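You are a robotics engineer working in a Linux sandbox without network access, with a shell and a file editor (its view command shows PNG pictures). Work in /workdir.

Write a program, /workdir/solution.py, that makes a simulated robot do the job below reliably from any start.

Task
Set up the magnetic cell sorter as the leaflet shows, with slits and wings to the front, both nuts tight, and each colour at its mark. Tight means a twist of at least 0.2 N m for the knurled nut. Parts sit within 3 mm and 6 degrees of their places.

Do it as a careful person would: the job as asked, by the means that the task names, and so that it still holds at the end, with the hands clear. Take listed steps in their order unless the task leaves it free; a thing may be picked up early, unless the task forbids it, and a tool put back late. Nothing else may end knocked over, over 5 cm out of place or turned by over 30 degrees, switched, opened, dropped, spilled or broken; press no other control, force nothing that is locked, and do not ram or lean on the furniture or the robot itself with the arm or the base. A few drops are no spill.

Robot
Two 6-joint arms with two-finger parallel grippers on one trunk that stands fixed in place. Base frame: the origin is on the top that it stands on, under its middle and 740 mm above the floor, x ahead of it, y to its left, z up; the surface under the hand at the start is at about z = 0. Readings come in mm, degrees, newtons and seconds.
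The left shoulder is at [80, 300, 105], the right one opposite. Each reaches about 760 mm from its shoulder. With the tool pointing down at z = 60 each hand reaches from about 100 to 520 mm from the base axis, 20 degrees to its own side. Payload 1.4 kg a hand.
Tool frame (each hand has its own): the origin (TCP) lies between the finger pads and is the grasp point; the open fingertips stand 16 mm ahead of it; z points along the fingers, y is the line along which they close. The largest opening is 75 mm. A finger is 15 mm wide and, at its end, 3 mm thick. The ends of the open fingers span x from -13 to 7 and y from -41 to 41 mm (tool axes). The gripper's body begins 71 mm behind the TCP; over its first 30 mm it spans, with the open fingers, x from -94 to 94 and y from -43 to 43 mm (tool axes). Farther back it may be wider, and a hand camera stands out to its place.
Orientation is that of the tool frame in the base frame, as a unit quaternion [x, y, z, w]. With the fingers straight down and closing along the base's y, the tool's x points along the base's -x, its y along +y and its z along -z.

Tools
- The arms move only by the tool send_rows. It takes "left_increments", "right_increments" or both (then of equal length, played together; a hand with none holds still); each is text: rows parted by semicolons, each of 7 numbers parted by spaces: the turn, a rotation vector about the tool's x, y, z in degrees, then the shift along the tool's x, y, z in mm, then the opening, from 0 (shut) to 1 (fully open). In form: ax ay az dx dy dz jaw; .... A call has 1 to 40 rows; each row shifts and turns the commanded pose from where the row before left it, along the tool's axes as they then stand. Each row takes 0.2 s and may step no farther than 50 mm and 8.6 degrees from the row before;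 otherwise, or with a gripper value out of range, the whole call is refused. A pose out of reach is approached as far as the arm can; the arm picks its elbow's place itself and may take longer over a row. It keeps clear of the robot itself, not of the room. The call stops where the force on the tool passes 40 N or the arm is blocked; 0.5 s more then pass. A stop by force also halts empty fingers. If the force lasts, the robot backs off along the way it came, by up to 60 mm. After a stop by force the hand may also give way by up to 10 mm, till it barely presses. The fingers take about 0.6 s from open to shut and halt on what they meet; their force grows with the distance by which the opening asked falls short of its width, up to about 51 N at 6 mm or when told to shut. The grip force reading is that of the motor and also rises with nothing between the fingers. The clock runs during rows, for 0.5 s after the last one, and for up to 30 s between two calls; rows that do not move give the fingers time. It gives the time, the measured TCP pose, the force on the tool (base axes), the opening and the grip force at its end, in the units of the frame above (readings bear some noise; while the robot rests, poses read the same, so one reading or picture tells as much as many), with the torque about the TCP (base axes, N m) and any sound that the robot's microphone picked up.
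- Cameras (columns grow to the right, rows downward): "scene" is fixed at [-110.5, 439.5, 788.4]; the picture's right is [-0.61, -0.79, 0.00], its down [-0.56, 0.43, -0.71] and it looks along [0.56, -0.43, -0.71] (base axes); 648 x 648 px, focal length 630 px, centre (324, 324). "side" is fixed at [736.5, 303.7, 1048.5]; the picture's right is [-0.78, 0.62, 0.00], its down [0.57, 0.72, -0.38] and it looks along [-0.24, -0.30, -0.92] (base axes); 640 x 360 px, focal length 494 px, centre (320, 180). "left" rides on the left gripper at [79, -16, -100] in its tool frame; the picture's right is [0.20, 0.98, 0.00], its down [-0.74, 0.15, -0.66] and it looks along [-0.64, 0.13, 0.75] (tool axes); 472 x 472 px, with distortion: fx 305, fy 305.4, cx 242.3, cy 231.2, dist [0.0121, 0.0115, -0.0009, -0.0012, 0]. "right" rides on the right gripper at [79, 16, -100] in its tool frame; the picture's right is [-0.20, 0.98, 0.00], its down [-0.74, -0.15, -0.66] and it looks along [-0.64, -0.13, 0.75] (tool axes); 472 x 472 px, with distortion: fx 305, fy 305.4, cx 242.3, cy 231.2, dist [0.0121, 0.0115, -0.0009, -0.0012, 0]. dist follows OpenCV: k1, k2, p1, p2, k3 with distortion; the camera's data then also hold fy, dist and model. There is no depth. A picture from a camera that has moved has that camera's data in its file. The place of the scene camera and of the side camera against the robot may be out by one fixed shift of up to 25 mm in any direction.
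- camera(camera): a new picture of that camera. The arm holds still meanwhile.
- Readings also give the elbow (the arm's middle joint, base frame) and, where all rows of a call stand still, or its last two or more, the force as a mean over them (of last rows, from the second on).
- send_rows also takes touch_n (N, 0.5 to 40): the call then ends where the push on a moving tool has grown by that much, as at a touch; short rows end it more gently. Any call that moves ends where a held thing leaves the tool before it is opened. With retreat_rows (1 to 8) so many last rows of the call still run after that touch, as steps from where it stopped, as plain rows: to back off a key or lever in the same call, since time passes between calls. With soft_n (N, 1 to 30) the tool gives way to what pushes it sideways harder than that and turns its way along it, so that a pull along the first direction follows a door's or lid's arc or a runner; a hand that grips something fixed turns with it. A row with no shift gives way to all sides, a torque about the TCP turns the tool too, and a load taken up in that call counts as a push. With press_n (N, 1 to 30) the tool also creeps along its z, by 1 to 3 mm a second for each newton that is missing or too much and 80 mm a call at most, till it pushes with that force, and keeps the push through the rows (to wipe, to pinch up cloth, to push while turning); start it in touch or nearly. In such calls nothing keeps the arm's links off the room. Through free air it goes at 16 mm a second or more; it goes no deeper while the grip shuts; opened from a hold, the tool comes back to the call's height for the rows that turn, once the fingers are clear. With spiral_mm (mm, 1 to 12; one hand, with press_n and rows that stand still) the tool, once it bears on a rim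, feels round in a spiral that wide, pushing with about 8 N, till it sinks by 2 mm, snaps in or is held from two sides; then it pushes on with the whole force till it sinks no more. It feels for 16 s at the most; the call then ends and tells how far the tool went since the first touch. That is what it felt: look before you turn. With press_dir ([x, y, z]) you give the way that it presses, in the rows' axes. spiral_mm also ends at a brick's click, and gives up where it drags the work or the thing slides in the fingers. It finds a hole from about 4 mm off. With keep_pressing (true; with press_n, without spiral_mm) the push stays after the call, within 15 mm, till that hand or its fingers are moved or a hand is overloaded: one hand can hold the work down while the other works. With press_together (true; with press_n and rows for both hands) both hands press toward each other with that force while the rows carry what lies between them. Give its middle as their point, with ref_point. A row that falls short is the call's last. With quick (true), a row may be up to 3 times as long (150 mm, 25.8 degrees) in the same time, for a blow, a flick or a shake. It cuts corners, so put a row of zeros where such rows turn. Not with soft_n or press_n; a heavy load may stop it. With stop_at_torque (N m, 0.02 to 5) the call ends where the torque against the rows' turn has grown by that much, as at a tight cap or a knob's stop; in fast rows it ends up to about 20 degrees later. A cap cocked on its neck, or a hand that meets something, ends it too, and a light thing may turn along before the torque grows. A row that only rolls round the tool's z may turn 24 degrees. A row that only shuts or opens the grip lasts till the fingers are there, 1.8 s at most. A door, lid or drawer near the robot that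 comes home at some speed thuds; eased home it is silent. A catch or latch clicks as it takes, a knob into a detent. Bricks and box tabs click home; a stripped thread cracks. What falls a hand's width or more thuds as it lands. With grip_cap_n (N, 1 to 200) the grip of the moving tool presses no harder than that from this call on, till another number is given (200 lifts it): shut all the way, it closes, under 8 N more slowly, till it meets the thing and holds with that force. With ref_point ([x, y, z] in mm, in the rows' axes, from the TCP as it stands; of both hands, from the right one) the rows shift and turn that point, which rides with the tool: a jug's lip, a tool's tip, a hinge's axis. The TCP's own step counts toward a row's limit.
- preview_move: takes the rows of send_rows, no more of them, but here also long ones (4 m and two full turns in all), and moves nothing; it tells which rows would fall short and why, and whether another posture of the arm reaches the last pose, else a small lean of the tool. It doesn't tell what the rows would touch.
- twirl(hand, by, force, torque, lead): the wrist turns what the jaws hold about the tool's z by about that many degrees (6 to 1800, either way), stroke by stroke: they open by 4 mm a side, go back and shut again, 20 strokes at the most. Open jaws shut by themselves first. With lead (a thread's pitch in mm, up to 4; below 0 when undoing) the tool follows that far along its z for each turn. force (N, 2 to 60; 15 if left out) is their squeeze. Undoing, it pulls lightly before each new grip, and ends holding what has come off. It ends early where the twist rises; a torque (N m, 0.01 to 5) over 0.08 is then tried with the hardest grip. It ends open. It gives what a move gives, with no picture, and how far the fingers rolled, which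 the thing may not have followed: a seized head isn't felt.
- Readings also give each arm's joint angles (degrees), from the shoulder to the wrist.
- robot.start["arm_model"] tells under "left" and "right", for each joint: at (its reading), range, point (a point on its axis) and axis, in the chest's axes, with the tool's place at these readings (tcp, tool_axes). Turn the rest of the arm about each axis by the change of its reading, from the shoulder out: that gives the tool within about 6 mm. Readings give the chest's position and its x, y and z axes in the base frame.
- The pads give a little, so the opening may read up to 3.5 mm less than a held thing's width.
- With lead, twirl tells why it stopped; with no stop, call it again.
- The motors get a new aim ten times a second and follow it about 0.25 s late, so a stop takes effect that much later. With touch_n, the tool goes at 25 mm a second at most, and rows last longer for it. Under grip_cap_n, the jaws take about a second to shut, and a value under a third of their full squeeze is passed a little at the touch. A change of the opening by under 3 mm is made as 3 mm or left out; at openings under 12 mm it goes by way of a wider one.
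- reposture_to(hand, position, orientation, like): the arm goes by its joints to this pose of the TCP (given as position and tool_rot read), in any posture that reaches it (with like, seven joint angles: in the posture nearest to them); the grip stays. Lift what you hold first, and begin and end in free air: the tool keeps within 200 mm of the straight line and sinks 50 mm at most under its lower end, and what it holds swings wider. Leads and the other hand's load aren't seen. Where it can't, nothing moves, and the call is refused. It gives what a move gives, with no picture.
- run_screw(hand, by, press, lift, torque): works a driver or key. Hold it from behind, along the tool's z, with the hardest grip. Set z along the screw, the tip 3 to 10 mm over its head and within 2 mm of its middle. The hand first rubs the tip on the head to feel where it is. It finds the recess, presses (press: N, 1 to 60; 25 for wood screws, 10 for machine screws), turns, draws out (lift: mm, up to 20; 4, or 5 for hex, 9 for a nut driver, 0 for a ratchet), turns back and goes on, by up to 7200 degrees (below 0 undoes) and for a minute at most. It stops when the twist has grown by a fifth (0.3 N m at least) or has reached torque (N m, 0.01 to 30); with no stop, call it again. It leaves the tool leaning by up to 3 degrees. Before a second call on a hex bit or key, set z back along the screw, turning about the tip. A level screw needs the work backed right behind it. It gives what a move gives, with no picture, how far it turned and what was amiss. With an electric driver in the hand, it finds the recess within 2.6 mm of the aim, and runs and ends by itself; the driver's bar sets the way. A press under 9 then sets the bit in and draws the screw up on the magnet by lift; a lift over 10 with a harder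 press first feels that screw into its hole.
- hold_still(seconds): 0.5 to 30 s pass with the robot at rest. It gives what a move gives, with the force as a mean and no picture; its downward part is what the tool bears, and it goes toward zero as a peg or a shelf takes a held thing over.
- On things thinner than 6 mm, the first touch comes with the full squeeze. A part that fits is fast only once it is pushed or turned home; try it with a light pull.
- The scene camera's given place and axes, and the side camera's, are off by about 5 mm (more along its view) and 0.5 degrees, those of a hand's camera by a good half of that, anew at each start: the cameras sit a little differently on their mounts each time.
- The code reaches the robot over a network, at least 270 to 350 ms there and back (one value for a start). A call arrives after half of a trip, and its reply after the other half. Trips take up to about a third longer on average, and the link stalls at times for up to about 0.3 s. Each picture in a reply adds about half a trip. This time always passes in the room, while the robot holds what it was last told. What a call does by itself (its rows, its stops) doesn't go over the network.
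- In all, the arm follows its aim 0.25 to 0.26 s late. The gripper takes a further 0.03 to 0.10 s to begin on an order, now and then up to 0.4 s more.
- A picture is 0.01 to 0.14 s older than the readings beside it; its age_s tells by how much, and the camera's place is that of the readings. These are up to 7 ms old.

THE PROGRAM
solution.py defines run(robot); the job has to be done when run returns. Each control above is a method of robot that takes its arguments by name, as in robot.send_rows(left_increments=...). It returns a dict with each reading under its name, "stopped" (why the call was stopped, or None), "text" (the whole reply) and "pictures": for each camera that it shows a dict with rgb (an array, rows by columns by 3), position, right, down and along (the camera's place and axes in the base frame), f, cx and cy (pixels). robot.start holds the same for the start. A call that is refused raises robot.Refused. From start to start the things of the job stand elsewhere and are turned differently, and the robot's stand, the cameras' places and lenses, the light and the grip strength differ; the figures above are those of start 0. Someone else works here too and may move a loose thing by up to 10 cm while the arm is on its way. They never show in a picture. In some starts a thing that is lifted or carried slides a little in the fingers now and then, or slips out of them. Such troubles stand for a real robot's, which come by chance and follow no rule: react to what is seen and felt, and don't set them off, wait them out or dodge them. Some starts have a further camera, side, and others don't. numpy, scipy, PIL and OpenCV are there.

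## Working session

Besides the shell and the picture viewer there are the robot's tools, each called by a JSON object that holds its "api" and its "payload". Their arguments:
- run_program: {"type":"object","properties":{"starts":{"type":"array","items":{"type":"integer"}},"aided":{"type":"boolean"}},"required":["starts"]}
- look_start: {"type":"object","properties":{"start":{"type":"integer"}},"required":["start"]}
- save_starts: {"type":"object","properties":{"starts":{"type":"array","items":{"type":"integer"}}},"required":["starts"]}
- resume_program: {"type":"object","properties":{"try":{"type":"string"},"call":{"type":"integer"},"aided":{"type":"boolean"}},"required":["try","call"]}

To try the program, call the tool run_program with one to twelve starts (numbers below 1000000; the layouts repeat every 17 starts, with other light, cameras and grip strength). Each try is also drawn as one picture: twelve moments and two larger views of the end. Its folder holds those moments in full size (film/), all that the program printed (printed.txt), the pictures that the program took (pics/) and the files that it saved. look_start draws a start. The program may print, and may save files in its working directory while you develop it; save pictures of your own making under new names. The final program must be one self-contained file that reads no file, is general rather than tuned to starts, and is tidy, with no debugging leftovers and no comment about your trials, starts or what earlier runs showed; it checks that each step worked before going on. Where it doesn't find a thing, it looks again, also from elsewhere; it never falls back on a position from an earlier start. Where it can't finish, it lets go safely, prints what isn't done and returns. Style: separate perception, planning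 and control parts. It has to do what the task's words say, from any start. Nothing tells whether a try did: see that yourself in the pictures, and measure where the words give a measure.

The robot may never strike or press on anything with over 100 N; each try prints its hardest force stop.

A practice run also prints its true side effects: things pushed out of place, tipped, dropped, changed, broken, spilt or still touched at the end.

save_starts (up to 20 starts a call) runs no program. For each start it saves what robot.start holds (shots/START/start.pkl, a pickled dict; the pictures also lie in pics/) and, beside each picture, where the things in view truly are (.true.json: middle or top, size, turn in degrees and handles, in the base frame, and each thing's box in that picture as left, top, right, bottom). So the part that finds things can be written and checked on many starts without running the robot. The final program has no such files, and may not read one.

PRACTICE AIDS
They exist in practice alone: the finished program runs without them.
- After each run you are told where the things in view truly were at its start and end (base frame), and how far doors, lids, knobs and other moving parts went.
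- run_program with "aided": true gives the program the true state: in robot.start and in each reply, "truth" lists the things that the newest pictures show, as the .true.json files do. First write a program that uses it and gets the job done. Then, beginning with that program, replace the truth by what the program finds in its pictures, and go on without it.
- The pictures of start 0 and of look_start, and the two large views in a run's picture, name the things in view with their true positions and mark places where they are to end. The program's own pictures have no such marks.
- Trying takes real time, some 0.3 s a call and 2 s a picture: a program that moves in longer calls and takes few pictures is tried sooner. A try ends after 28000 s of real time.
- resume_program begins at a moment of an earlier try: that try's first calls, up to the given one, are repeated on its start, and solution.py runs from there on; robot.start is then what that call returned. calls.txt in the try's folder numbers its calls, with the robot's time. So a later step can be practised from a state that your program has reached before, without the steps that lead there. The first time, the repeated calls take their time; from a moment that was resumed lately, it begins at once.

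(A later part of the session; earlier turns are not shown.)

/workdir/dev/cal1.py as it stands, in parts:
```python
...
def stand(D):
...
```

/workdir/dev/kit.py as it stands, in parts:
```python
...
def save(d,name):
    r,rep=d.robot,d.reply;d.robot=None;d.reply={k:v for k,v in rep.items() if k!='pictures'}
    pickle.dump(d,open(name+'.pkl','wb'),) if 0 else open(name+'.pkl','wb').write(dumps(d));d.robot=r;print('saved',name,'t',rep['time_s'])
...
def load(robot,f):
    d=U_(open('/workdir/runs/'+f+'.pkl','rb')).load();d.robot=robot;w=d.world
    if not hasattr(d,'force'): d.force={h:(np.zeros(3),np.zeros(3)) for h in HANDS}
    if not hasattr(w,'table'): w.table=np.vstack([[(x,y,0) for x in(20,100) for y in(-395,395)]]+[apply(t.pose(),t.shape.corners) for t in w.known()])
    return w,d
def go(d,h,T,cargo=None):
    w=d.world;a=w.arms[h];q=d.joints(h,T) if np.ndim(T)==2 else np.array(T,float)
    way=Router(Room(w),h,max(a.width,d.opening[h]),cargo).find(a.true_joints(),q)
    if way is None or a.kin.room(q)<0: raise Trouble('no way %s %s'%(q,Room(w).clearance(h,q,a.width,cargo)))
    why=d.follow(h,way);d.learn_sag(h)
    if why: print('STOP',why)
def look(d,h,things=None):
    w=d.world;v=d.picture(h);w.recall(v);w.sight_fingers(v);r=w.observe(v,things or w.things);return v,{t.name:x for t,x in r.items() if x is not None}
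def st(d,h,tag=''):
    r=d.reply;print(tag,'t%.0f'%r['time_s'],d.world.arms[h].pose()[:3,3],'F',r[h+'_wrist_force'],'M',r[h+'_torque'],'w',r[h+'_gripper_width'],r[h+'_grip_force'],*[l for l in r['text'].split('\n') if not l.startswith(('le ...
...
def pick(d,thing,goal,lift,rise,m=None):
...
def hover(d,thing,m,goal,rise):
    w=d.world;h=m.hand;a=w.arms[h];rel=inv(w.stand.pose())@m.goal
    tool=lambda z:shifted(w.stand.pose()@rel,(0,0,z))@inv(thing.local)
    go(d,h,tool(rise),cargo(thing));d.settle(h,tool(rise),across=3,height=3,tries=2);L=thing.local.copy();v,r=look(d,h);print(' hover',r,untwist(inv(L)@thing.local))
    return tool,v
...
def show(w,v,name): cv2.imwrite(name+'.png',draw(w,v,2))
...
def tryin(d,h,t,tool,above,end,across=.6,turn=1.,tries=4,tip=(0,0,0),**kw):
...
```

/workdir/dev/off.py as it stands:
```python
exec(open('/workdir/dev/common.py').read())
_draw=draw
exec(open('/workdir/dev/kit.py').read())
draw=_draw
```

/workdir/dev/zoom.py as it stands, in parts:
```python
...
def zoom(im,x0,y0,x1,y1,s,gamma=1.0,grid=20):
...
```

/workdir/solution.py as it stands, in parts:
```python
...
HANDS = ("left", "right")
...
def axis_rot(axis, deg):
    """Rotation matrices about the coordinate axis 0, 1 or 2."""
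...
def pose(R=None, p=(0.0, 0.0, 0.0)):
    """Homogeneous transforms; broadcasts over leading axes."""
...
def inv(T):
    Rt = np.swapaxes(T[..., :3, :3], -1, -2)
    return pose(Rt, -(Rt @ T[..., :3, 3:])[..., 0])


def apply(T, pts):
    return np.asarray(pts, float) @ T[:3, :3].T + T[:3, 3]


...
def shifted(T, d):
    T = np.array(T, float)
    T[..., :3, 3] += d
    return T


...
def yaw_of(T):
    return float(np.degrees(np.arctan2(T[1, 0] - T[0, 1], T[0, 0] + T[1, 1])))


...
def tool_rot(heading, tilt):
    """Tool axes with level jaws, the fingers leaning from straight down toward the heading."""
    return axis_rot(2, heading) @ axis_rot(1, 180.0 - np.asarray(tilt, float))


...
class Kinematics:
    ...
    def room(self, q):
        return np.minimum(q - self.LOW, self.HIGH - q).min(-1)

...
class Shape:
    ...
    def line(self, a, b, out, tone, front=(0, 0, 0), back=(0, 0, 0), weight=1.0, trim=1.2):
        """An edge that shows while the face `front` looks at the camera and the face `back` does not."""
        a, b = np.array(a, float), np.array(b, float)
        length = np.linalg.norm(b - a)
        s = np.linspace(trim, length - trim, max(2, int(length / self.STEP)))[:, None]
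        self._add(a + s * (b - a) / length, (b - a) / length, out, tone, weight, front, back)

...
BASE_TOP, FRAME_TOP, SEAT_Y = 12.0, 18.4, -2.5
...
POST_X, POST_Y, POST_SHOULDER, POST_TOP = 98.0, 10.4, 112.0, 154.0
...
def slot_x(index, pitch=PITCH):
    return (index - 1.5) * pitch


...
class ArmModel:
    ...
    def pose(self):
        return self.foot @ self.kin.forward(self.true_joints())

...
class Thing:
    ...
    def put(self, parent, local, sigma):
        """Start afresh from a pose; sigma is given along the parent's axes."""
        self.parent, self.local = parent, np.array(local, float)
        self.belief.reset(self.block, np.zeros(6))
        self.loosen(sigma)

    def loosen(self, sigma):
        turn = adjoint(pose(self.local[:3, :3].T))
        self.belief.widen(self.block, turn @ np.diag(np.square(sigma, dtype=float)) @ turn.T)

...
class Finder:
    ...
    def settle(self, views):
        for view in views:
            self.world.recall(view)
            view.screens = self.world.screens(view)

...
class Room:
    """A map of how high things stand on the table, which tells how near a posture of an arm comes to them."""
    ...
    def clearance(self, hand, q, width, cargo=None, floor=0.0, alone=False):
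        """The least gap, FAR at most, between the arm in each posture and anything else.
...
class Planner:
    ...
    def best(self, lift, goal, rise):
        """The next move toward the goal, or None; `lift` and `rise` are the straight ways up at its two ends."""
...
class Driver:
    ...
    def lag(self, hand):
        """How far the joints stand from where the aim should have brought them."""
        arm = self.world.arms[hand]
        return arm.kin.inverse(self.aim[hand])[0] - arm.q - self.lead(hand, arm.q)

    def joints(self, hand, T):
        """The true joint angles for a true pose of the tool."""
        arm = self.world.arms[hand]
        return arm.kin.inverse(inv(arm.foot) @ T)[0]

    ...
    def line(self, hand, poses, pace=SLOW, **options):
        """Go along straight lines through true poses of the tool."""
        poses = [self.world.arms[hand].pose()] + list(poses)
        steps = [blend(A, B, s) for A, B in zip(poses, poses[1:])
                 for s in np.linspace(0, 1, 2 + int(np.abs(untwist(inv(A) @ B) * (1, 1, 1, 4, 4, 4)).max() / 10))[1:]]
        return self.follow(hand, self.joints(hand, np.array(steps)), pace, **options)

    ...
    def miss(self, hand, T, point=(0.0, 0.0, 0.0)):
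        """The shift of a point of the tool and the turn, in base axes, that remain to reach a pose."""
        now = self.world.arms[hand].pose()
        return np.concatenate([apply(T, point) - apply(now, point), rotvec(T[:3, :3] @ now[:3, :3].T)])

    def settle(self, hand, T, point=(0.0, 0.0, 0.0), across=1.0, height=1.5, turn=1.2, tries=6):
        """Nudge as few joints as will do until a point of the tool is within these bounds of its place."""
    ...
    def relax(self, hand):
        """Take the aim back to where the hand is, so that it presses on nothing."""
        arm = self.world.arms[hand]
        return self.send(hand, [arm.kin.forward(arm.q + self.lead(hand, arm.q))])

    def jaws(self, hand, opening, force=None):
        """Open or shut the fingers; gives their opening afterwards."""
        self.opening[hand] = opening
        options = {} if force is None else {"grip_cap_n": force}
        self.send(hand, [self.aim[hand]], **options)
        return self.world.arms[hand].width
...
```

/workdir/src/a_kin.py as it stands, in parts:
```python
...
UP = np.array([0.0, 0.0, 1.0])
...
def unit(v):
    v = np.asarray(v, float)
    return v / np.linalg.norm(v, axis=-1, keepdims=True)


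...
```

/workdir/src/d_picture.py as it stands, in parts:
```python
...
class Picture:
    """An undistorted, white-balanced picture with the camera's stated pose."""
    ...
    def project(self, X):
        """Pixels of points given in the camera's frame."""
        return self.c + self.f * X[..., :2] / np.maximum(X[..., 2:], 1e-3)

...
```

{"api": "resume_program", "payload": {"try": "014_start13", "call": 231}}

```text
start 13: the program ran to its end; ended at 556 s after 48 calls; force stops 0; side effects: so nut1 is still touched; picture: runs/015_start13/film.png
truly, at the start (base frame, mm): sorter stand middle [359.0, -177.0, 77.0], turned -7.0 degrees; collecting rack middle [102.0, -144.0, 18.0], turned -22.0 degrees; magnet bar middle [163.0, 85.0, 15.0], turned -150.0 degrees; collecting tube middle [201.0, -493.0, 42.0], turned -68.0 degrees; separation column middle [296.0, -354.0, 52.0], turned -96.0 degrees; cell strainer middle [415.0, -322.0, 14.0], turned -68.0 degrees; collecting tube middle [168.0, -411.0, 42.0], turned -68.0 degrees; separation column middle [291.0, -397.0, 52.0], turned -96.0 degrees; cell strainer middle [80.0, -584.0, 14.0], turned 86.0 degrees; collecting tube middle [217.0, -534.0, 42.0], turned -68.0 degrees; separation column middle [287.0, -441.0, 52.0], turned -96.0 degrees; cell strainer middle [519.0, -317.0, 14.0], turned 61.0 degrees; collecting tube middle [184.0, -452.0, 42.0], turned -68.0 degrees; separation column middle [282.0, -485.0, 52.0], turned -96.0 degrees; cell strainer middle [457.0, -472.0, 14.0], turned 73.0 degrees; knurled nut middle [360.0, 65.0, 8.0], turned -89.0 degrees
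truly, at the end (base frame, mm): sorter stand middle [359.0, -177.0, 77.0], turned -6.0 degrees; collecting rack middle [359.0, -178.0, 31.0], turned 174.0 degrees; magnet bar middle [359.0, -176.0, 127.0], turned -6.0 degrees; collecting tube middle [300.0, -171.0, 56.0], turned -23.0 degrees; separation column middle [296.0, -354.0, 52.0], turned -96.0 degrees; cell strainer middle [415.0, -322.0, 14.0], turned -68.0 degrees; collecting tube middle [339.0, -176.0, 56.0], turned 23.0 degrees; separation column middle [291.0, -397.0, 52.0], turned -96.0 degrees; cell strainer middle [80.0, -584.0, 14.0], turned 86.0 degrees; collecting tube middle [378.0, -180.0, 56.0], turned -68.0 degrees; separation column middle [287.0, -441.0, 52.0], turned -96.0 degrees; cell strainer middle [519.0, -317.0, 14.0], turned 61.0 degrees; collecting tube middle [418.0, -185.0, 56.0], turned -7.0 degrees; separation column middle [282.0, -485.0, 52.0], turned -96.0 degrees; cell strainer middle [457.0, -472.0, 14.0], turned 73.0 degrees; knurled nut middle [360.0, 65.0, 8.0], turned -89.0 degrees
257.4  -150.68  167.6 ] F [-1.2, -2.7, 1.0] M [0.09, -0.11, 0.1] w 25.6 26.0
  z [  1.36  -1.01 147.98] [-1.24  1.15  0.13  0.19  0.4  -0.08] [ 0.07  0.8  -0.54  0.61  0.04  0.55]
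  seen True [ -0.57  -0.11 147.53   0.04  -0.29  -0.  ]
  back [ 0.53  0.3  -0.57  0.18 -0.08 -0.23]
  shut t476 [ 260.8  -156.01  168.05] F [-1.3, 0.2, 0.5] M [-0.06, -0.05, -0.02] w 26.0 27.1
  z [ -0.01  -0.18 148.39]
turned t482 [ 256.9  -150.27  167.01] F [-1.1, -4.0, 0.3] M [0.18, -0.09, 0.09] w 26.0 26.0
  z [  0.69  -0.71 147.37] [-0.61  0.78  0.16  0.33 -0.01 -0.02] [ 0.05  0.43 -0.18  0.22  0.2   0.43]
  seen True [ -0.64  -0.05 147.25   0.04  -0.3   -0.  ]
  back [ 0.79 -1.23 -1.47  0.01  0.04 -0.12]
  shut t492 [ 260.62 -154.61  168.04] F [-2.3, -0.2, 0.0] M [-0.03, -0.05, -0.03] w 26.0 26.3
  z [ -0.42   1.16 148.37]
turned t498 [ 257.9  -150.84  167.25] F [0.7, -4.0, -0.1] M [0.12, -0.05, 0.06] w 26.0 25.7
  z [  1.87  -1.18 147.63] [-1.73  1.37 -0.38  0.34  0.37  0.33] [ 0.1   0.52 -0.19  0.28 -0.09  0.16]
  seen True [ -0.74   0.02 146.81   0.06  -0.28  -0.  ]
  back [ 0.42 -0.77 -1.44  0.01  0.14  0.16]
  shut t508 [ 260.74 -155.01  167.68] F [-2.6, 0.5, -0.8] M [-0.03, -0.05, -0.1] w 25.6 26.4
  z [ -0.2    0.79 148.01]
turned t514 [ 257.49 -150.74  167.1 ] F [2.5, -3.1, 1.2] M [0.0, 0.12, 0.07] w 25.6 25.8
  z [  1.45  -1.11 147.47] [-1.32  1.26 -0.66  0.41  0.32 -0.03] [ 0.02  0.55 -0.15  0.24 -0.07  0.45]
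  seen True [ -0.82   0.08 146.46   0.06  -0.27  -0.  ]
  back [ 1.37 -1.06 -2.47  0.01  0.03 -0.11]
  shut t524 [ 260.66 -154.45  168.51] F [-4.3, -1.3, 0.0] M [0.04, -0.28, -0.09] w 25.6 26.2
  z [ -0.28   1.4  148.84]
turned t530 [ 258.09 -150.72  167.86] F [0.7, -3.8, -0.5] M [0.15, -0.14, 0.07] w 25.2 26.8
  z [  2.07  -1.06 148.25] [-1.95  1.28 -1.78  0.51  0.44  0.24] [ 0.01  0.36  0.25 -0.07 -0.22  0.17]
  seen True [ -0.88   0.12 145.95   0.07  -0.28  -0.  ]
  back [ 1.82 -1.61 -2.46  0.14 -0.19 -0.23]
  shut t540 [ 260.73 -154.02  167.95] F [0.0, -0.8, 0.0] M [-0.04, -0.03, -0.03] w 25.6 26.6
  z [ -0.3    1.85 148.28]
turned t546 [ 258.21 -150.74  167.2 ] F [0.9, -3.7, -0.1] M [0.19, -0.06, 0.07] w 25.6 24.9
  z [  2.26  -1.11 147.6 ] [-2.13  1.35 -1.64  0.7   0.61  0.13] [-0.16  0.36  0.18 -0.04 -0.5   0.14]
  seen True [ -0.94   0.17 145.64   0.07  -0.28  -0.  ]
  back [ 1.21 -1.34 -2.25  0.11 -0.17 -0.31]
  shut t556 [ 260.7  -154.29  168.01] F [-0.8, -0.3, 0.3] M [-0.09, -0.03, -0.05] w 26.0 26.6
  z [ -0.28   1.58 148.34]
saved eight t 555.9
```

```bash
cd /workdir; head -22 runs/015_start13/printed.txt; tail -1 runs/015_start13/calls.txt; python3 - <<'E'
import cv2,numpy as np
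R='/workdir/runs/015_start13/'
cv2.imwrite('/workdir/v/a.png',np.hstack([cv2.imread(R+n+'.png')[230:630,280:680][::-1,::-1] for n in('s0','s3','s7')]))
E
```

```text
z [  0.45   0.93 152.2 ]
turned t434 [ 256.3 -150.1  168.7] F [-1.4, -4.0, -3.9] M [0.3, -0.18, 0.09] w 25.2 53.5
  z [ -0.12  -0.64 149.  ] [ 0.19  0.63  3.2   0.01 -0.41  0.29] [ 0.4   0.41 -0.9   0.72  0.59  0.28]
saved first t 434.5
  seen True [ -0.32  -0.23 148.35   0.06  -0.29  -0.  ]
  back [ 0.03  1.48  0.03  0.03  0.15 -0.12]
  shut t444 [ 261.26 -157.06  168.14] F [-4.4, -0.5, -0.9] M [0.03, -0.06, 0.04] w 25.6 26.3
  z [  0.53  -1.26 148.47]
turned t451 [ 255.8  -150.04  167.54] F [-0.1, -3.1, 0.1] M [0.02, 0.04, -0.01] w 25.6 25.5
  z [ -0.4   -0.48 147.89] [ 0.45  0.43  0.46 -0.07  0.12 -0.36] [ 0.24  0.98 -0.72  0.63  0.45  0.78]
  seen True [ -0.47  -0.19 148.11   0.02  -0.3   -0.  ]
  back [-0.18 -0.44 -0.29  0.01 -0.01  0.11]
  shut t460 [ 260.9  -155.51  168.38] F [-4.4, -1.3, -0.8] M [-0.02, -0.06, -0.13] w 25.6 25.9
  z [  0.02   0.38 148.73]
turned t466 [ 257.4  -150.68  167.6 ] F [-1.2, -2.7, 1.0] M [0.09, -0.11, 0.1] w 25.6 26.0
  z [  1.36  -1.01 147.98] [-1.24  1.15  0.13  0.19  0.4  -0.08] [ 0.07  0.8  -0.54  0.61  0.04  0.55]
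  seen True [ -0.57  -0.11 147.53   0.04  -0.29  -0.  ]
  back [ 0.53  0.3  -0.57  0.18 -0.08 -0.23]
  shut t476 [ 260.8  -156.01  168.05] F [-1.3, 0.2, 0.5] M [-0.06, -0.05, -0.02] w 26.0 27.1
  z [ -0.01  -0.18 148.39]
turned t482 [ 256.9  -150.27  167.01] F [-1.1, -4.0, 0.3] M [0.18, -0.09, 0.09] w 26.0 26.0
  z [  0.69  -0.71 147.37] [-0.61  0.78  0.16  0.33 -0.01 -0.02] [ 0.05  0.43 -0.18  0.22  0.2   0.43]
279 555.9 s send_rows
```

View /workdir/v/a.png

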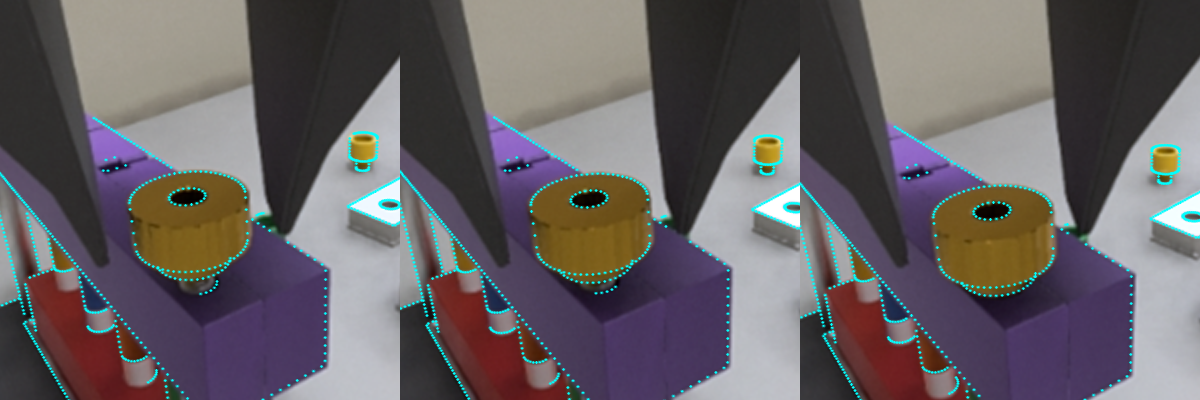

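```bash
cd /workdir && cat > dev/x7.py <<'E'
def run(robot):
    w,d=load(robot,'015_start13/eight');t=w.nuts[1];h='right';a=w.arms[h]
    L=load(None,'014_start13/nuton')[0].nuts[1].local
    post=np.array([-POST_X,POST_Y,0]);P=L[:3,3]
    at=lambda ang,z:w.stand.pose()@pose(axis_rot(2,ang),post+(0,0,z))@inv(L)
    hi,lo=60,-66;zof=lambda:apply(inv(w.stand.pose())@a.pose(),P)-post
    z=t.local[2,3];n=0;cap=20
    for k in range(14):
        d.line(h,[at(x,z-.4) for x in np.linspace(hi,lo,12)[1:]],42.);r=d.reply;print(k,cap,'F',r[h+'_wrist_force'],'M',r[h+'_torque'],'miss',d.miss(h,at(lo,z),P),'lag',d.lag(h),r['stopped'],[l for l in r['text'].split('\n') if 'sound' in l or 'crack' in l])
        if r[h+'_torque'][2]>.2: n+=1;cap=[20,14,30,30][n]
        d.relax(h);d.jaws(h,38);t.loosen((0,0,1,0,0,0));v,r=look(d,h);print('  seen',r.get('nut'),round(t.local[2,3],2),round(yaw_of(w.stand.pose()),1))
        if n==3: break
        z=t.local[2,3];d.line(h,[at(x,z) for x in np.linspace(lo,hi,12)[1:]],42.);d.jaws(h,0,cap)
    d.line(h,[shifted(a.pose(),(0,0,25))]);save(d,'tight');show(w,v,'tight')
E
cat src/[a-m]_*.py dev/kit.py dev/x7.py > solution.py
```

```text
(no output)
```

{"api": "resume_program", "payload": {"try": "015_start13", "call": 279}}

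```text
start 13: the program ran to its end; ended at 764 s after 85 calls; force stops 0; side effects: none; picture: runs/016_start13/film.png
truly, at the start (base frame, mm): sorter stand middle [359.0, -177.0, 77.0], turned -7.0 degrees; collecting rack middle [102.0, -144.0, 18.0], turned -22.0 degrees; magnet bar middle [163.0, 85.0, 15.0], turned -150.0 degrees; collecting tube middle [201.0, -493.0, 42.0], turned -68.0 degrees; separation column middle [296.0, -354.0, 52.0], turned -96.0 degrees; cell strainer middle [415.0, -322.0, 14.0], turned -68.0 degrees; collecting tube middle [168.0, -411.0, 42.0], turned -68.0 degrees; separation column middle [291.0, -397.0, 52.0], turned -96.0 degrees; cell strainer middle [80.0, -584.0, 14.0], turned 86.0 degrees; collecting tube middle [217.0, -534.0, 42.0], turned -68.0 degrees; separation column middle [287.0, -441.0, 52.0], turned -96.0 degrees; cell strainer middle [519.0, -317.0, 14.0], turned 61.0 degrees; collecting tube middle [184.0, -452.0, 42.0], turned -68.0 degrees; separation column middle [282.0, -485.0, 52.0], turned -96.0 degrees; cell strainer middle [457.0, -472.0, 14.0], turned 73.0 degrees; knurled nut middle [360.0, 65.0, 8.0], turned -89.0 degrees
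truly, at the end (base frame, mm): sorter stand middle [359.0, -177.0, 77.0], turned -6.0 degrees; collecting rack middle [359.0, -178.0, 31.0], turned 174.0 degrees; magnet bar middle [359.0, -176.0, 127.0], turned -6.0 degrees; collecting tube middle [300.0, -171.0, 56.0], turned -23.0 degrees; separation column middle [296.0, -354.0, 52.0], turned -96.0 degrees; cell strainer middle [415.0, -322.0, 14.0], turned -68.0 degrees; collecting tube middle [339.0, -176.0, 56.0], turned 23.0 degrees; separation column middle [291.0, -397.0, 52.0], turned -96.0 degrees; cell strainer middle [80.0, -584.0, 14.0], turned 86.0 degrees; collecting tube middle [378.0, -180.0, 56.0], turned -68.0 degrees; separation column middle [287.0, -441.0, 52.0], turned -96.0 degrees; cell strainer middle [519.0, -317.0, 14.0], turned 61.0 degrees; collecting tube middle [418.0, -185.0, 56.0], turned -7.0 degrees; separation column middle [282.0, -485.0, 52.0], turned -96.0 degrees; cell strainer middle [457.0, -472.0, 14.0], turned 73.0 degrees; knurled nut middle [360.0, 65.0, 8.0], turned -89.0 degrees
0 20 F [-0.2, -4.4, -4.5] M [0.17, -0.08, 0.1] miss [-2.65  1.49 -2.32  0.85  0.72  0.18] lag [-0.15  0.26  0.26 -0.08 -0.71  0.17] None []
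  seen True 145.3 -6.3
1 20 F [-1.1, -5.1, -4.5] M [0.19, -0.09, 0.09] miss [-2.93  1.54 -3.24  1.05  0.67  0.34] lag [-0.22 -0.02  0.7  -0.47 -0.9  -0.1 ] None []
  seen True 144.78 -6.3
2 20 F [1.0, -4.2, -0.3] M [0.09, -0.04, 0.1] miss [-3.54  2.22 -2.91  0.79  0.95  0.13] lag [ 0.    0.47  0.18  0.15 -0.85  0.37] None []
  seen True 144.46 -6.3
3 20 F [0.4, -2.9, -1.4] M [0.05, -0.05, 0.09] miss [-3.72  2.06 -2.51  1.12  0.88  0.21] lag [-0.09  0.11  0.38 -0.12 -1.07  0.15] None []
  seen True 144.0 -6.3
4 20 F [0.3, -4.1, -4.4] M [-0.03, 0.06, 0.1] miss [-3.3   1.96 -2.12  0.88  0.82  0.17] lag [-0.07  0.31  0.14  0.13 -0.84  0.25] None []
  seen True 143.52 -6.3
5 20 F [-1.2, -3.8, -4.3] M [0.13, -0.14, 0.02] miss [-2.86  1.75 -2.22  1.13  0.39  0.25] lag [-0.08 -0.15  0.61 -0.4  -0.74  0.13] None []
  seen True 143.1 -6.3
6 20 F [0.6, -3.4, -1.7] M [0.21, -0.02, 0.08] miss [-3.    1.77 -2.69  0.94  0.55  0.19] lag [-0.03  0.08  0.51 -0.23 -0.69  0.25] None []
  seen True 142.7 -6.3
7 20 F [0.5, -1.9, -0.7] M [0.07, -0.04, 0.09] miss [-3.37  2.07 -3.14  0.99  1.02 -0.07] lag [-0.19  0.41  0.26  0.06 -1.03  0.41] None []
  seen True 142.38 -6.3
8 20 F [-1.1, -5.1, 0.0] M [0.25, -0.09, 0.1] miss [-2.69  1.51 -3.47  1.06  0.53  0.22] lag [-0.18 -0.06  0.81 -0.56 -0.78  0.07] None []
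  seen True 141.91 -6.3
9 20 F [2.8, -4.5, -0.7] M [0.04, -0.07, 0.09] miss [-14.24   7.13  -8.97   2.42   4.03   0.75] lag [ 0.29  0.36  0.99  0.49 -4.24  0.28] None []
  seen True 141.72 -6.3
10 20 F [0.5, -0.6, -2.5] M [-0.01, -0.12, -0.03] miss [-15.52 -10.59  -7.2   -0.26   4.38 -57.27] lag [-0.27 -0.13  0.25  0.13 -0.16 -0.21] stopped in row 11 (right hand): the held thing left the tool; the commanded pose is now the measured one []
  seen True 141.47 -6.3
11 20 F [-1.4, -3.0, -4.1] M [-0.02, 0.01, 0.11] miss [-0.72  0.75  0.25  1.06 -0.12 -1.04] lag [-0.01  0.1  -0.09  0.21 -0.15  1.31] None []
  seen True 141.47 -6.2
12 20 F [-0.3, -2.9, -2.0] M [-0.03, 0.06, 0.17] miss [-0.79  0.49  0.87  0.76  0.09 -0.53] lag [-0.24  0.28 -0.39  0.45 -0.16  0.72] None []
  seen True 141.44 -6.2
13 20 F [0.3, -2.5, -2.4] M [-0.06, 0.07, 0.16] miss [-0.79  0.82  0.36  1.01  0.12 -1.09] lag [-0.3   0.31 -0.33  0.44 -0.28  1.28] None []
  seen True 141.45 -6.2
saved tight t 763.5
```

```bash
cd /workdir && tail -1 runs/016_start13/calls.txt && cat > dev/x8.py <<'E'
def run(robot):
    w,d=load(robot,'016_start13/tight');t=w.nuts[1];h='right';a=w.arms[h]
    L=load(None,'014_start13/nuton')[0].nuts[1].local
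    post=np.array([-POST_X,POST_Y,0]);P=L[:3,3];print('sag',d.sag[h],d.force[h])
    at=lambda ang,z:w.stand.pose()@pose(axis_rot(2,ang),post+(0,0,z))@inv(L)
    hi,lo=60,-66;z=142.
    print(d.joints(h,np.array([at(x,z) for x in np.linspace(lo,hi,7)])))
    d.line(h,[at(lo,z)]);print('down',d.miss(h,at(lo,z),P),d.short)
    for k in range(3):
        d.line(h,[at(x,z) for x in np.linspace(lo,hi,12)[1:]],42.);print('back',d.miss(h,at(hi,z),P),'short',d.short,'lag',d.lag(h))
        d.line(h,[at(x,z) for x in np.linspace(hi,lo,12)[1:]],42.);print('fore',d.miss(h,at(lo,z),P),'short',d.short,'lag',d.lag(h))
    for k in range(2):
        d.line(h,[at(x,z) for x in np.linspace(lo,20,8)[1:]],42.);print(d.settle(h,at(20,z),P,1.,1.,2.),d.miss(h,at(20,z),P));d.jaws(h,0,200);st(d,h)
        for x in(16,12,8,4,0,-5,-10,-20):
            d.line(h,[at(x,z)],20.);r=d.reply;print(x,'F',r[h+'_wrist_force'],'M',r[h+'_torque'],'miss',d.miss(h,at(x,z),P),'lag',d.lag(h),r['stopped'] or '')
        d.relax(h);d.jaws(h,38);t.loosen((0,0,1,0,0,0));v,r=look(d,h);print('  seen',r.get('nut'),round(t.local[2,3],2),round(yaw_of(w.stand.pose()),1))
        d.line(h,[at(x,z) for x in np.linspace(-20,lo,5)[1:]],42.)
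    d.line(h,[shifted(a.pose(),(0,0,25))]);save(d,'tight')
E
cat src/[a-m]_*.py dev/kit.py dev/x8.py > solution.py
```

```text
364 763.5 s send_rows
```

{"api": "resume_program", "payload": {"try": "016_start13", "call": 364}}

```text
start 13: the program ran to its end; ended at 864 s after 48 calls; force stops 0; side effects: none; picture: runs/017_start13/film.png
truly, at the start (base frame, mm): sorter stand middle [359.0, -177.0, 77.0], turned -7.0 degrees; collecting rack middle [102.0, -144.0, 18.0], turned -22.0 degrees; magnet bar middle [163.0, 85.0, 15.0], turned -150.0 degrees; collecting tube middle [201.0, -493.0, 42.0], turned -68.0 degrees; separation column middle [296.0, -354.0, 52.0], turned -96.0 degrees; cell strainer middle [415.0, -322.0, 14.0], turned -68.0 degrees; collecting tube middle [168.0, -411.0, 42.0], turned -68.0 degrees; separation column middle [291.0, -397.0, 52.0], turned -96.0 degrees; cell strainer middle [80.0, -584.0, 14.0], turned 86.0 degrees; collecting tube middle [217.0, -534.0, 42.0], turned -68.0 degrees; separation column middle [287.0, -441.0, 52.0], turned -96.0 degrees; cell strainer middle [519.0, -317.0, 14.0], turned 61.0 degrees; collecting tube middle [184.0, -452.0, 42.0], turned -68.0 degrees; separation column middle [282.0, -485.0, 52.0], turned -96.0 degrees; cell strainer middle [457.0, -472.0, 14.0], turned 73.0 degrees; knurled nut middle [360.0, 65.0, 8.0], turned -89.0 degrees
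truly, at the end (base frame, mm): sorter stand middle [359.0, -177.0, 77.0], turned -6.0 degrees; collecting rack middle [359.0, -178.0, 31.0], turned 174.0 degrees; magnet bar middle [359.0, -176.0, 127.0], turned -7.0 degrees; collecting tube middle [300.0, -171.0, 56.0], turned -23.0 degrees; separation column middle [296.0, -354.0, 52.0], turned -96.0 degrees; cell strainer middle [415.0, -322.0, 14.0], turned -68.0 degrees; collecting tube middle [339.0, -176.0, 56.0], turned 23.0 degrees; separation column middle [291.0, -397.0, 52.0], turned -96.0 degrees; cell strainer middle [80.0, -584.0, 14.0], turned 86.0 degrees; collecting tube middle [378.0, -180.0, 56.0], turned -68.0 degrees; separation column middle [287.0, -441.0, 52.0], turned -96.0 degrees; cell strainer middle [519.0, -317.0, 14.0], turned 61.0 degrees; collecting tube middle [418.0, -185.0, 56.0], turned -7.0 degrees; separation column middle [282.0, -485.0, 52.0], turned -96.0 degrees; cell strainer middle [457.0, -472.0, 14.0], turned 73.0 degrees; knurled nut middle [360.0, 65.0, 8.0], turned -89.0 degrees
0.46] short [-0.56  0.56  1.22 -0.69 -0.87  0.19] lag [-0.31  1.21  0.67 -0.17 -0.39  0.59]
False [-0.6  -0.96 -7.4   1.11 -0.62 -0.16]
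 t809 [ 258.77 -154.12  169.2 ] F [-2.0, -3.5, 9.5] M [0.07, -0.05, -0.03] w 0.0 7.5
16 F [0.6, -1.3, 11.7] M [-0.01, 0.14, 0.12] miss [-0.83 -0.76 -7.52 -0.77  1.49  0.11] lag [-0.2   0.51  1.09 -0.44  0.12  0.09] 
12 F [-3.4, -4.6, 12.2] M [0.09, -0.07, 0.09] miss [-0.81 -0.62 -6.39 -0.37  1.14 -0.3 ] lag [ 0.02  1.27  1.36 -0.78  0.2   0.59] 
8 F [-2.6, -5.0, 13.3] M [0.04, 0.04, 0.08] miss [-0.36 -0.65 -6.89 -0.33  0.95 -0.2 ] lag [-0.01  1.19  1.59 -1.07  0.2   0.44] 
4 F [-1.1, -3.5, 15.3] M [-0.01, 0.16, 0.09] miss [-0.38 -0.71 -7.08 -0.3   1.01 -0.64] lag [-0.    1.17  1.58 -1.08  0.34  0.88] 
0 F [-1.0, -2.6, 14.7] M [-0.04, 0.1, 0.17] miss [-0.46 -0.64 -7.04 -0.36  0.86 -0.37] lag [ 0.09  1.09  1.68 -1.16  0.37  0.67] 
-5 F [-2.5, -3.2, 13.7] M [0.01, 0.05, 0.11] miss [-0.58 -0.69 -6.94 -0.12  1.08 -0.73] lag [-0.13  1.11  1.6  -1.06  0.13  0.93] 
-10 F [-2.8, -4.3, 10.5] M [0.1, -0.11, 0.14] miss [-0.81 -0.65 -6.82  0.1   1.32 -0.52] lag [-0.41  1.12  1.54 -0.99 -0.38  0.63] 
-20 F [-3.1, -4.1, 10.3] M [0.05, -0.02, 0.11] miss [-0.98 -0.44 -6.12 -0.28  1.35 -0.29] lag [-0.16  1.43  1.12  0.46 -0.16  0.53] 
  seen True 141.45 -6.2
False [ 0.49 -0.6   1.84 -0.07  1.17  0.15]
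 t841 [ 258.1  -155.4   159.44] F [2.1, 1.4, 0.8] M [-0.04, 0.16, -0.01] w 25.6 54.4
16 F [-1.8, -2.5, -0.3] M [-0.04, -0.2, 0.27] miss [-0.63  0.64  2.69  0.58  0.29 -2.06] lag [-0.19  0.39 -0.88  0.65  0.7   2.5 ] 
12 F [2.9, 0.3, 0.5] M [-0.07, -0.01, 0.34] miss [-0.61  0.55  2.44  0.66  0.21 -2.38] lag [ 0.11 -0.92 -0.54 -0.41  0.84  2.86] 
8 F [5.3, 0.4, 3.9] M [-0.01, 0.3, 0.42] miss [-1.05 -0.14  2.25  0.54  0.37 -1.78] lag [ 0.09 -0.85 -0.4  -0.12  0.57  2.15] 
4 F [4.4, 0.2, -1.1] M [0.01, 0.22, 0.33] miss [-1.44 -0.24  1.99  0.59  0.3  -2.33] lag [ 0.21 -1.05 -0.68  0.63  0.86  2.76] 
0 F [4.1, 0.3, 0.9] M [-0.22, 0.16, 0.39] miss [-1.85 -0.4   2.08  0.58  0.36 -2.81] lag [ 0.31 -1.03 -0.44  0.92  1.09  3.29] 
-5 F [3.7, -1.4, -1.9] M [0.1, 0.33, 0.57] miss [-2.09 -0.19  2.12  0.89  0.4  -2.86] lag [ 0.17 -1.13 -0.67  0.98  0.8   3.32] 
-10 F [4.5, 0.1, -0.9] M [-0.2, 0.19, 0.6] miss [-2.39 -0.32  2.23  0.83  0.54 -3.67] lag [ 0.3  -0.93 -0.92  1.33  1.17  4.19] 
-20 F [0.9, -4.3, 0.9] M [0.03, 0.07, 0.8] miss [-2.61 -0.26  2.73  1.48  0.3  -4.47] lag [ 0.13 -0.01 -0.66  1.3   1.02  5.06] 
  seen True 141.46 -6.2
saved tight t 863.9
```

```bash
cd /workdir && head -19 runs/017_start13/printed.txt; python3 - <<'E'
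import cv2,glob,numpy as np
f=sorted(glob.glob('/workdir/runs/017_start13/film/*'));print([x.split('/')[-1] for x in f])
f=sorted(glob.glob('/workdir/runs/017_start13/pics/*right.png'));print(f[-3:])
E
```

```text
sag [ 0.27  0.13 -0.25 -0.13  0.16  0.21] (array([0., 0., 0.]), array([ 4.42,  0.  , 19.4 ]))
[[ 44.21  -8.99 104.21  77.39 112.84  69.69]
 [ 42.59 -13.86 108.57  69.22 107.74  46.17]
 [ 39.88 -17.2  111.53  63.71  99.46  23.28]
 [ 36.5  -18.42 112.65  61.68  89.35   1.  ]
 [ 33.1  -17.34 111.76  63.39  79.17 -21.31]
 [ 30.34 -14.11 108.97  68.68  70.7  -44.33]
 [ 28.66  -9.27 104.72  76.81  65.35 -68.13]]
down [  -5.21   -2.67  -12.09   -0.27   -2.09 -126.11] [ 14.92  -2.71   5.07  -3.04  46.84 137.3 ]
back [-0.24 -3.48 -9.17 -0.98  1.17 -0.14] short [-0.19  0.7   1.33 -0.41  0.32 -0.32] lag [-0.44  1.35  0.78  0.11 -0.16 -0.72]
fore [-1.65  1.13 -8.23 -0.16  1.03 -0.34] short [-0.2   0.54  1.29 -0.75 -0.62  0.41] lag [ 0.05  1.19  0.74 -0.23 -0.14  0.81]
back [-0.29 -0.99 -8.09 -0.05  1.22  0.43] short [-0.36  0.75  1.22 -0.43 -0.62 -0.95] lag [-0.61  1.4   0.67  0.09 -1.1  -1.35]
fore [-1.27  0.31 -8.1  -0.04  1.35 -0.47] short [-0.65  0.62  1.15 -0.65 -0.97  0.12] lag [-0.4   1.27  0.6  -0.13 -0.49  0.52]
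back [-0.13 -1.22 -8.09 -0.41  1.36  0.38] short [-0.23  1.04  0.93 -0.18 -0.36 -0.81] lag [-0.48  1.69  0.38  0.34 -0.84 -1.21]
fore [-1.33  0.29 -8.11 -0.07  1.24 -0.46] short [-0.56  0.56  1.22 -0.69 -0.87  0.19] lag [-0.31  1.21  0.67 -0.17 -0.39  0.59]
False [-0.6  -0.96 -7.4   1.11 -0.62 -0.16]
 t809 [ 258.77 -154.12  169.2 ] F [-2.0, -3.5, 9.5] M [0.07, -0.05, -0.03] w 0.0 7.5
16 F [0.6, -1.3, 11.7] M [-0.01, 0.14, 0.12] miss [-0.83 -0.76 -7.52 -0.77  1.49  0.11] lag [-0.2   0.51  1.09 -0.44  0.12  0.09] 
12 F [-3.4, -4.6, 12.2] M [0.09, -0.07, 0.09] miss [-0.81 -0.62 -6.39 -0.37  1.14 -0.3 ] lag [ 0.02  1.27  1.36 -0.78  0.2   0.59] 
['00_554s.png', '01_583s.png', '02_615s.png', '03_615s.png', '04_650s.png', '05_687s.png', '06_724s.png', '07_763s.png', '08_804s.png', '09_804s.png', '10_848s.png', '11_864s.png']
['/workdir/runs/017_start13/pics/450_right.png', '/workdir/runs/017_start13/pics/471_right.png']
```

```bash
cd /workdir
tail -1 runs/017_start13/calls.txt; cat > dev/x9.py <<'E'
def run(robot):
    w,d=load(robot,'017_start13/tight');t=w.columns[0];w.nuts[1].put(w.stand,pose(p=(-POST_X,POST_Y,142)),(.2,.2,.2,.1,.1,.1))
    goal=w.stand.pose()@pose(p=(slot_x(1),SEAT_Y,142-44))
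    m=pick(d,t,goal,52,52);h=m.hand;a=w.arms[h];assert m.final;print(t.local)
    tool,v=hover(d,t,m,goal,54);show(w,v,'c0');print(d.miss(h,tool(54)));save(d,'colhover')
    o=HANDS[h=='left'];b=w.arms[o];tip=t.pose()[:3,3]+(0,0,20);best=[]
    for hd in range(-120,60,10):
        for tl in(50,60,70,80):
            for D in(150,200):
                C=tool_rot(hd,tl)@b.mount[:3,:3];T=pose(C,tip-D*C[:,2])@inv(b.mount);q=d.joints(o,T)
                if b.kin.room(q)>5 and Room.clearance(R if best else (R:=Room(w)),o,q,75)>15: best.append((D-tl,hd,T))
    print(len(best));d.opening[o]=75
    if best: go(d,o,min(best,key=lambda r:r[0])[2]);v,r=look(d,o);show(w,v,'c1');print(r)
    print(tryin(d,h,t,tool,46,-1,.6,1.));v,r=look(d,h);show(w,v,'c2');v,r=look(d,o);show(w,v,'c3');save(d,'colin')
E
cat src/[a-m]_*.py dev/kit.py dev/x9.py > solution.py
```

```text
412 863.9 s send_rows
```

{"api": "resume_program", "payload": {"try": "017_start13", "call": 412}}

```text
start 13: the program ran to its end; ended at 911 s after 28 calls; force stops 0; side effects: so column0 is still touched; picture: runs/018_start13/film.png
truly, at the start (base frame, mm): sorter stand middle [359.0, -177.0, 77.0], turned -7.0 degrees; collecting rack middle [102.0, -144.0, 18.0], turned -22.0 degrees; magnet bar middle [163.0, 85.0, 15.0], turned -150.0 degrees; collecting tube middle [201.0, -493.0, 42.0], turned -68.0 degrees; separation column middle [296.0, -354.0, 52.0], turned -96.0 degrees; cell strainer middle [415.0, -322.0, 14.0], turned -68.0 degrees; collecting tube middle [168.0, -411.0, 42.0], turned -68.0 degrees; separation column middle [291.0, -397.0, 52.0], turned -96.0 degrees; cell strainer middle [80.0, -584.0, 14.0], turned 86.0 degrees; collecting tube middle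 [217.0, -534.0, 42.0], turned -68.0 degrees; separation column middle [287.0, -441.0, 52.0], turned -96.0 degrees; cell strainer middle [519.0, -317.0, 14.0], turned 61.0 degrees; collecting tube middle [184.0, -452.0, 42.0], turned -68.0 degrees; separation column middle [282.0, -485.0, 52.0], turned -96.0 degrees; cell strainer middle [457.0, -472.0, 14.0], turned 73.0 degrees; knurled nut middle [360.0, 65.0, 8.0], turned -89.0 degrees
truly, at the end (base frame, mm): sorter stand middle [359.0, -177.0, 77.0], turned -6.0 degrees; collecting rack middle [359.0, -178.0, 31.0], turned 174.0 degrees; magnet bar middle [359.0, -176.0, 127.0], turned -7.0 degrees; collecting tube middle [300.0, -171.0, 56.0], turned -23.0 degrees; separation column middle [338.0, -182.0, 144.0], turned -6.0 degrees; cell strainer middle [415.0, -322.0, 14.0], turned -68.0 degrees; collecting tube middle [339.0, -176.0, 56.0], turned 23.0 degrees; separation column middle [291.0, -397.0, 52.0], turned -96.0 degrees; cell strainer middle [80.0, -584.0, 14.0], turned 86.0 degrees; collecting tube middle [378.0, -180.0, 56.0], turned -68.0 degrees; separation column middle [286.0, -441.0, 52.0], turned -96.0 degrees; cell strainer middle [519.0, -317.0, 14.0], turned 61.0 degrees; collecting tube middle [418.0, -185.0, 56.0], turned -7.0 degrees; separation column middle [282.0, -485.0, 52.0], turned -96.0 degrees; cell strainer middle [457.0, -472.0, 14.0], turned 73.0 degrees; knurled nut middle [360.0, 65.0, 8.0], turned -89.0 degrees
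column right cost 5.1 q [ -3. -19. 132.  47. 112.  44.] [ 22.  -9. 105.  57.  80. -14.]
 seen True
 miss [ 0.19 -0.03  0.69  0.21  0.22 -0.3 ]
 shut t876 [ 296.73 -346.85   76.75] F [0.5, -0.4, 0.3] M [-0.02, 0.03, 0.0] w 16.0 16.3
 grip shift [0.   1.17 0.01] [-0.66 -0.    0.39]
 up t880 [ 296.72 -347.2   125.04] F [0.4, -0.2, -1.8] M [0.02, -0.05, -0.01] w 16.0 15.5
 short [ 0.02 -0.51 -0.38  0.29 -0.05 -0.04]
 seen True [ 1.46  1.16 -0.66  0.51 -0.74 -0.  ]
[[-0.61 -0.62 -0.49 31.93]
 [-0.71  0.7   0.   -0.23]
 [ 0.34  0.35 -0.87 64.81]
 [ 0.    0.    0.    1.  ]]
 hover {'stand': True, 'bar': True, 'blue tube': True, 'yellow tube': True, 'nut': True, 'column': True, 'leaflet': True} [ 0.06 -0.03 -0.13 -0.1  -0.03  0.  ]
[-1.26 -0.82  1.14  0.35 -0.    0.13]
saved colhover t 885.3
2
{'stand': True, 'bar': False, 'rack': True, 'column holder': True, 'tube holder': True, 'spare holder': True, 'green tube': True, 'orange tube': True, 'blue tube': True, 'yellow tube': True, 'green strainer': True, 'orange strainer': True, 'blue strainer': True, 'yellow strainer': True, 'nut': True, 'column': True}
  try True [ 0.22 -0.19  0.37] -> [0.25 0.45 2.04] [-0.1, 0.1, 1.9]
  end [-0.04  0.4   0.84  0.19 -0.2  -0.02] [2.5, 0.5, 3.0] [-0.01, 0.07, -0.01]
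True
saved colin t 909.7
```

```bash
cd /workdir && ls runs/018_start13/pics | grep png | tail -7 | tr '\n' ' '; python3 - <<'E'
import cv2,numpy as np
R='/workdir/runs/018_start13/'
im=[cv2.resize(cv2.imread(R+n+'.png')[::-1,::-1][200:800,150:750],(600,600)) for n in('c0','c1','c2','c3')]
cv2.imwrite('/workdir/v/a.png',np.vstack([np.hstack(im[:2]),np.hstack(im[2:])]))
E
```

```text
476_right.png 484_right.png 487_right.png 490_left.png 502_right.png 503_left.png 
```

View /workdir/v/a.png

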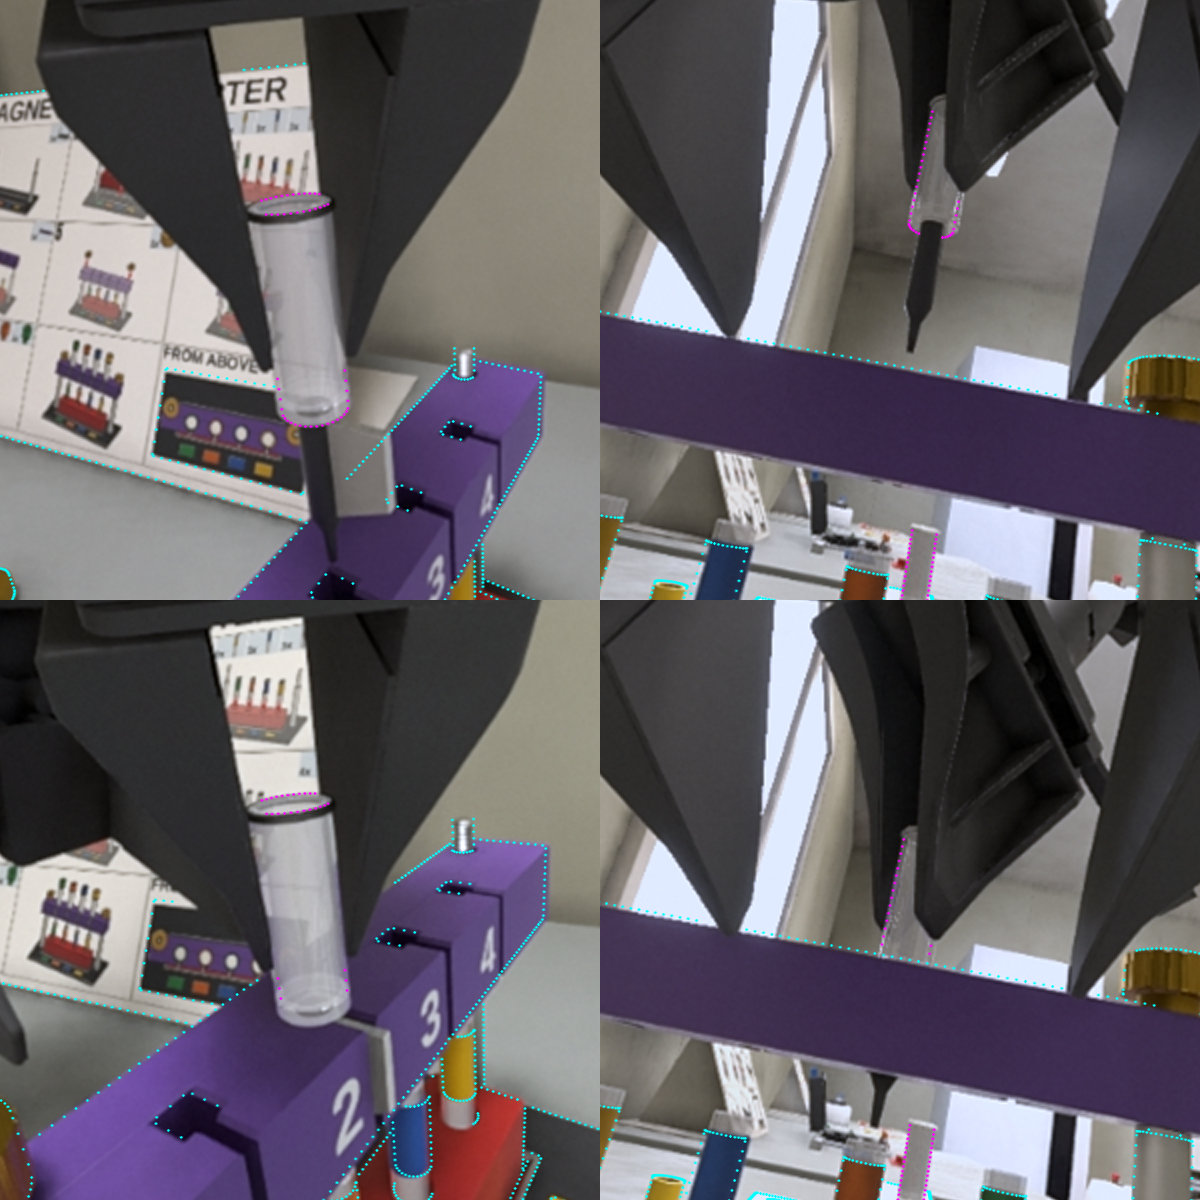

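```bash
cd /workdir && cat > /tmp/a.py <<'E'
exec(open('/workdir/dev/off.py').read())
w,d=load(None,'018_start13/colhover');t=w.columns[0]
def pic(f,name):
    j=json.load(open(f+'.json'));j['rgb']=cv2.imread(f+'.png')[...,::-1];return Picture(name,j)
R='/workdir/runs/018_start13/pics/'
p=pic(R+'487_right','right');a=w.arms['right'];A=inv(a.mount)@t.local
im=np.clip(p.rgb[...,::-1],0,255).astype(np.uint8);S=5;x0,y0,x1,y1=195,80,335,290
z=zoom(im,x0,y0,x1,y1,S,.8,0)
def dot(P,c):
    for u in p.project(apply(A,np.array(P,float))): cv2.circle(z,tuple(((u-(x0,y0)+.5)*S*16-8).astype(int)),30,c,-1,cv2.LINE_AA,4)
dot([(0,0,k) for k in range(0,95,5)],(0,255,0))
dot([(0,y,k) for k in (15,20,40,45) for y in(-10,-15,-20,-25)],(0,0,255))
e=inv(A)[:3,3];n=unit(np.cross(UP,e))
dot([s*r*n+(0,0,k) for s in(-1,1) for r,k in[(4,15),(4,25),(4,35),(8,50),(8,60),(8,70),(8,80),(9,92)]],(255,255,0))
cv2.imwrite('v/a.png',z[::-1,::-1]);print(e)
E
OMP_NUM_THREADS=1 python3 /tmp/a.py; tail -1 runs/018_start13/calls.txt
```

```text
[-95.93 -77.48 119.93]
440 910.9 s camera
```

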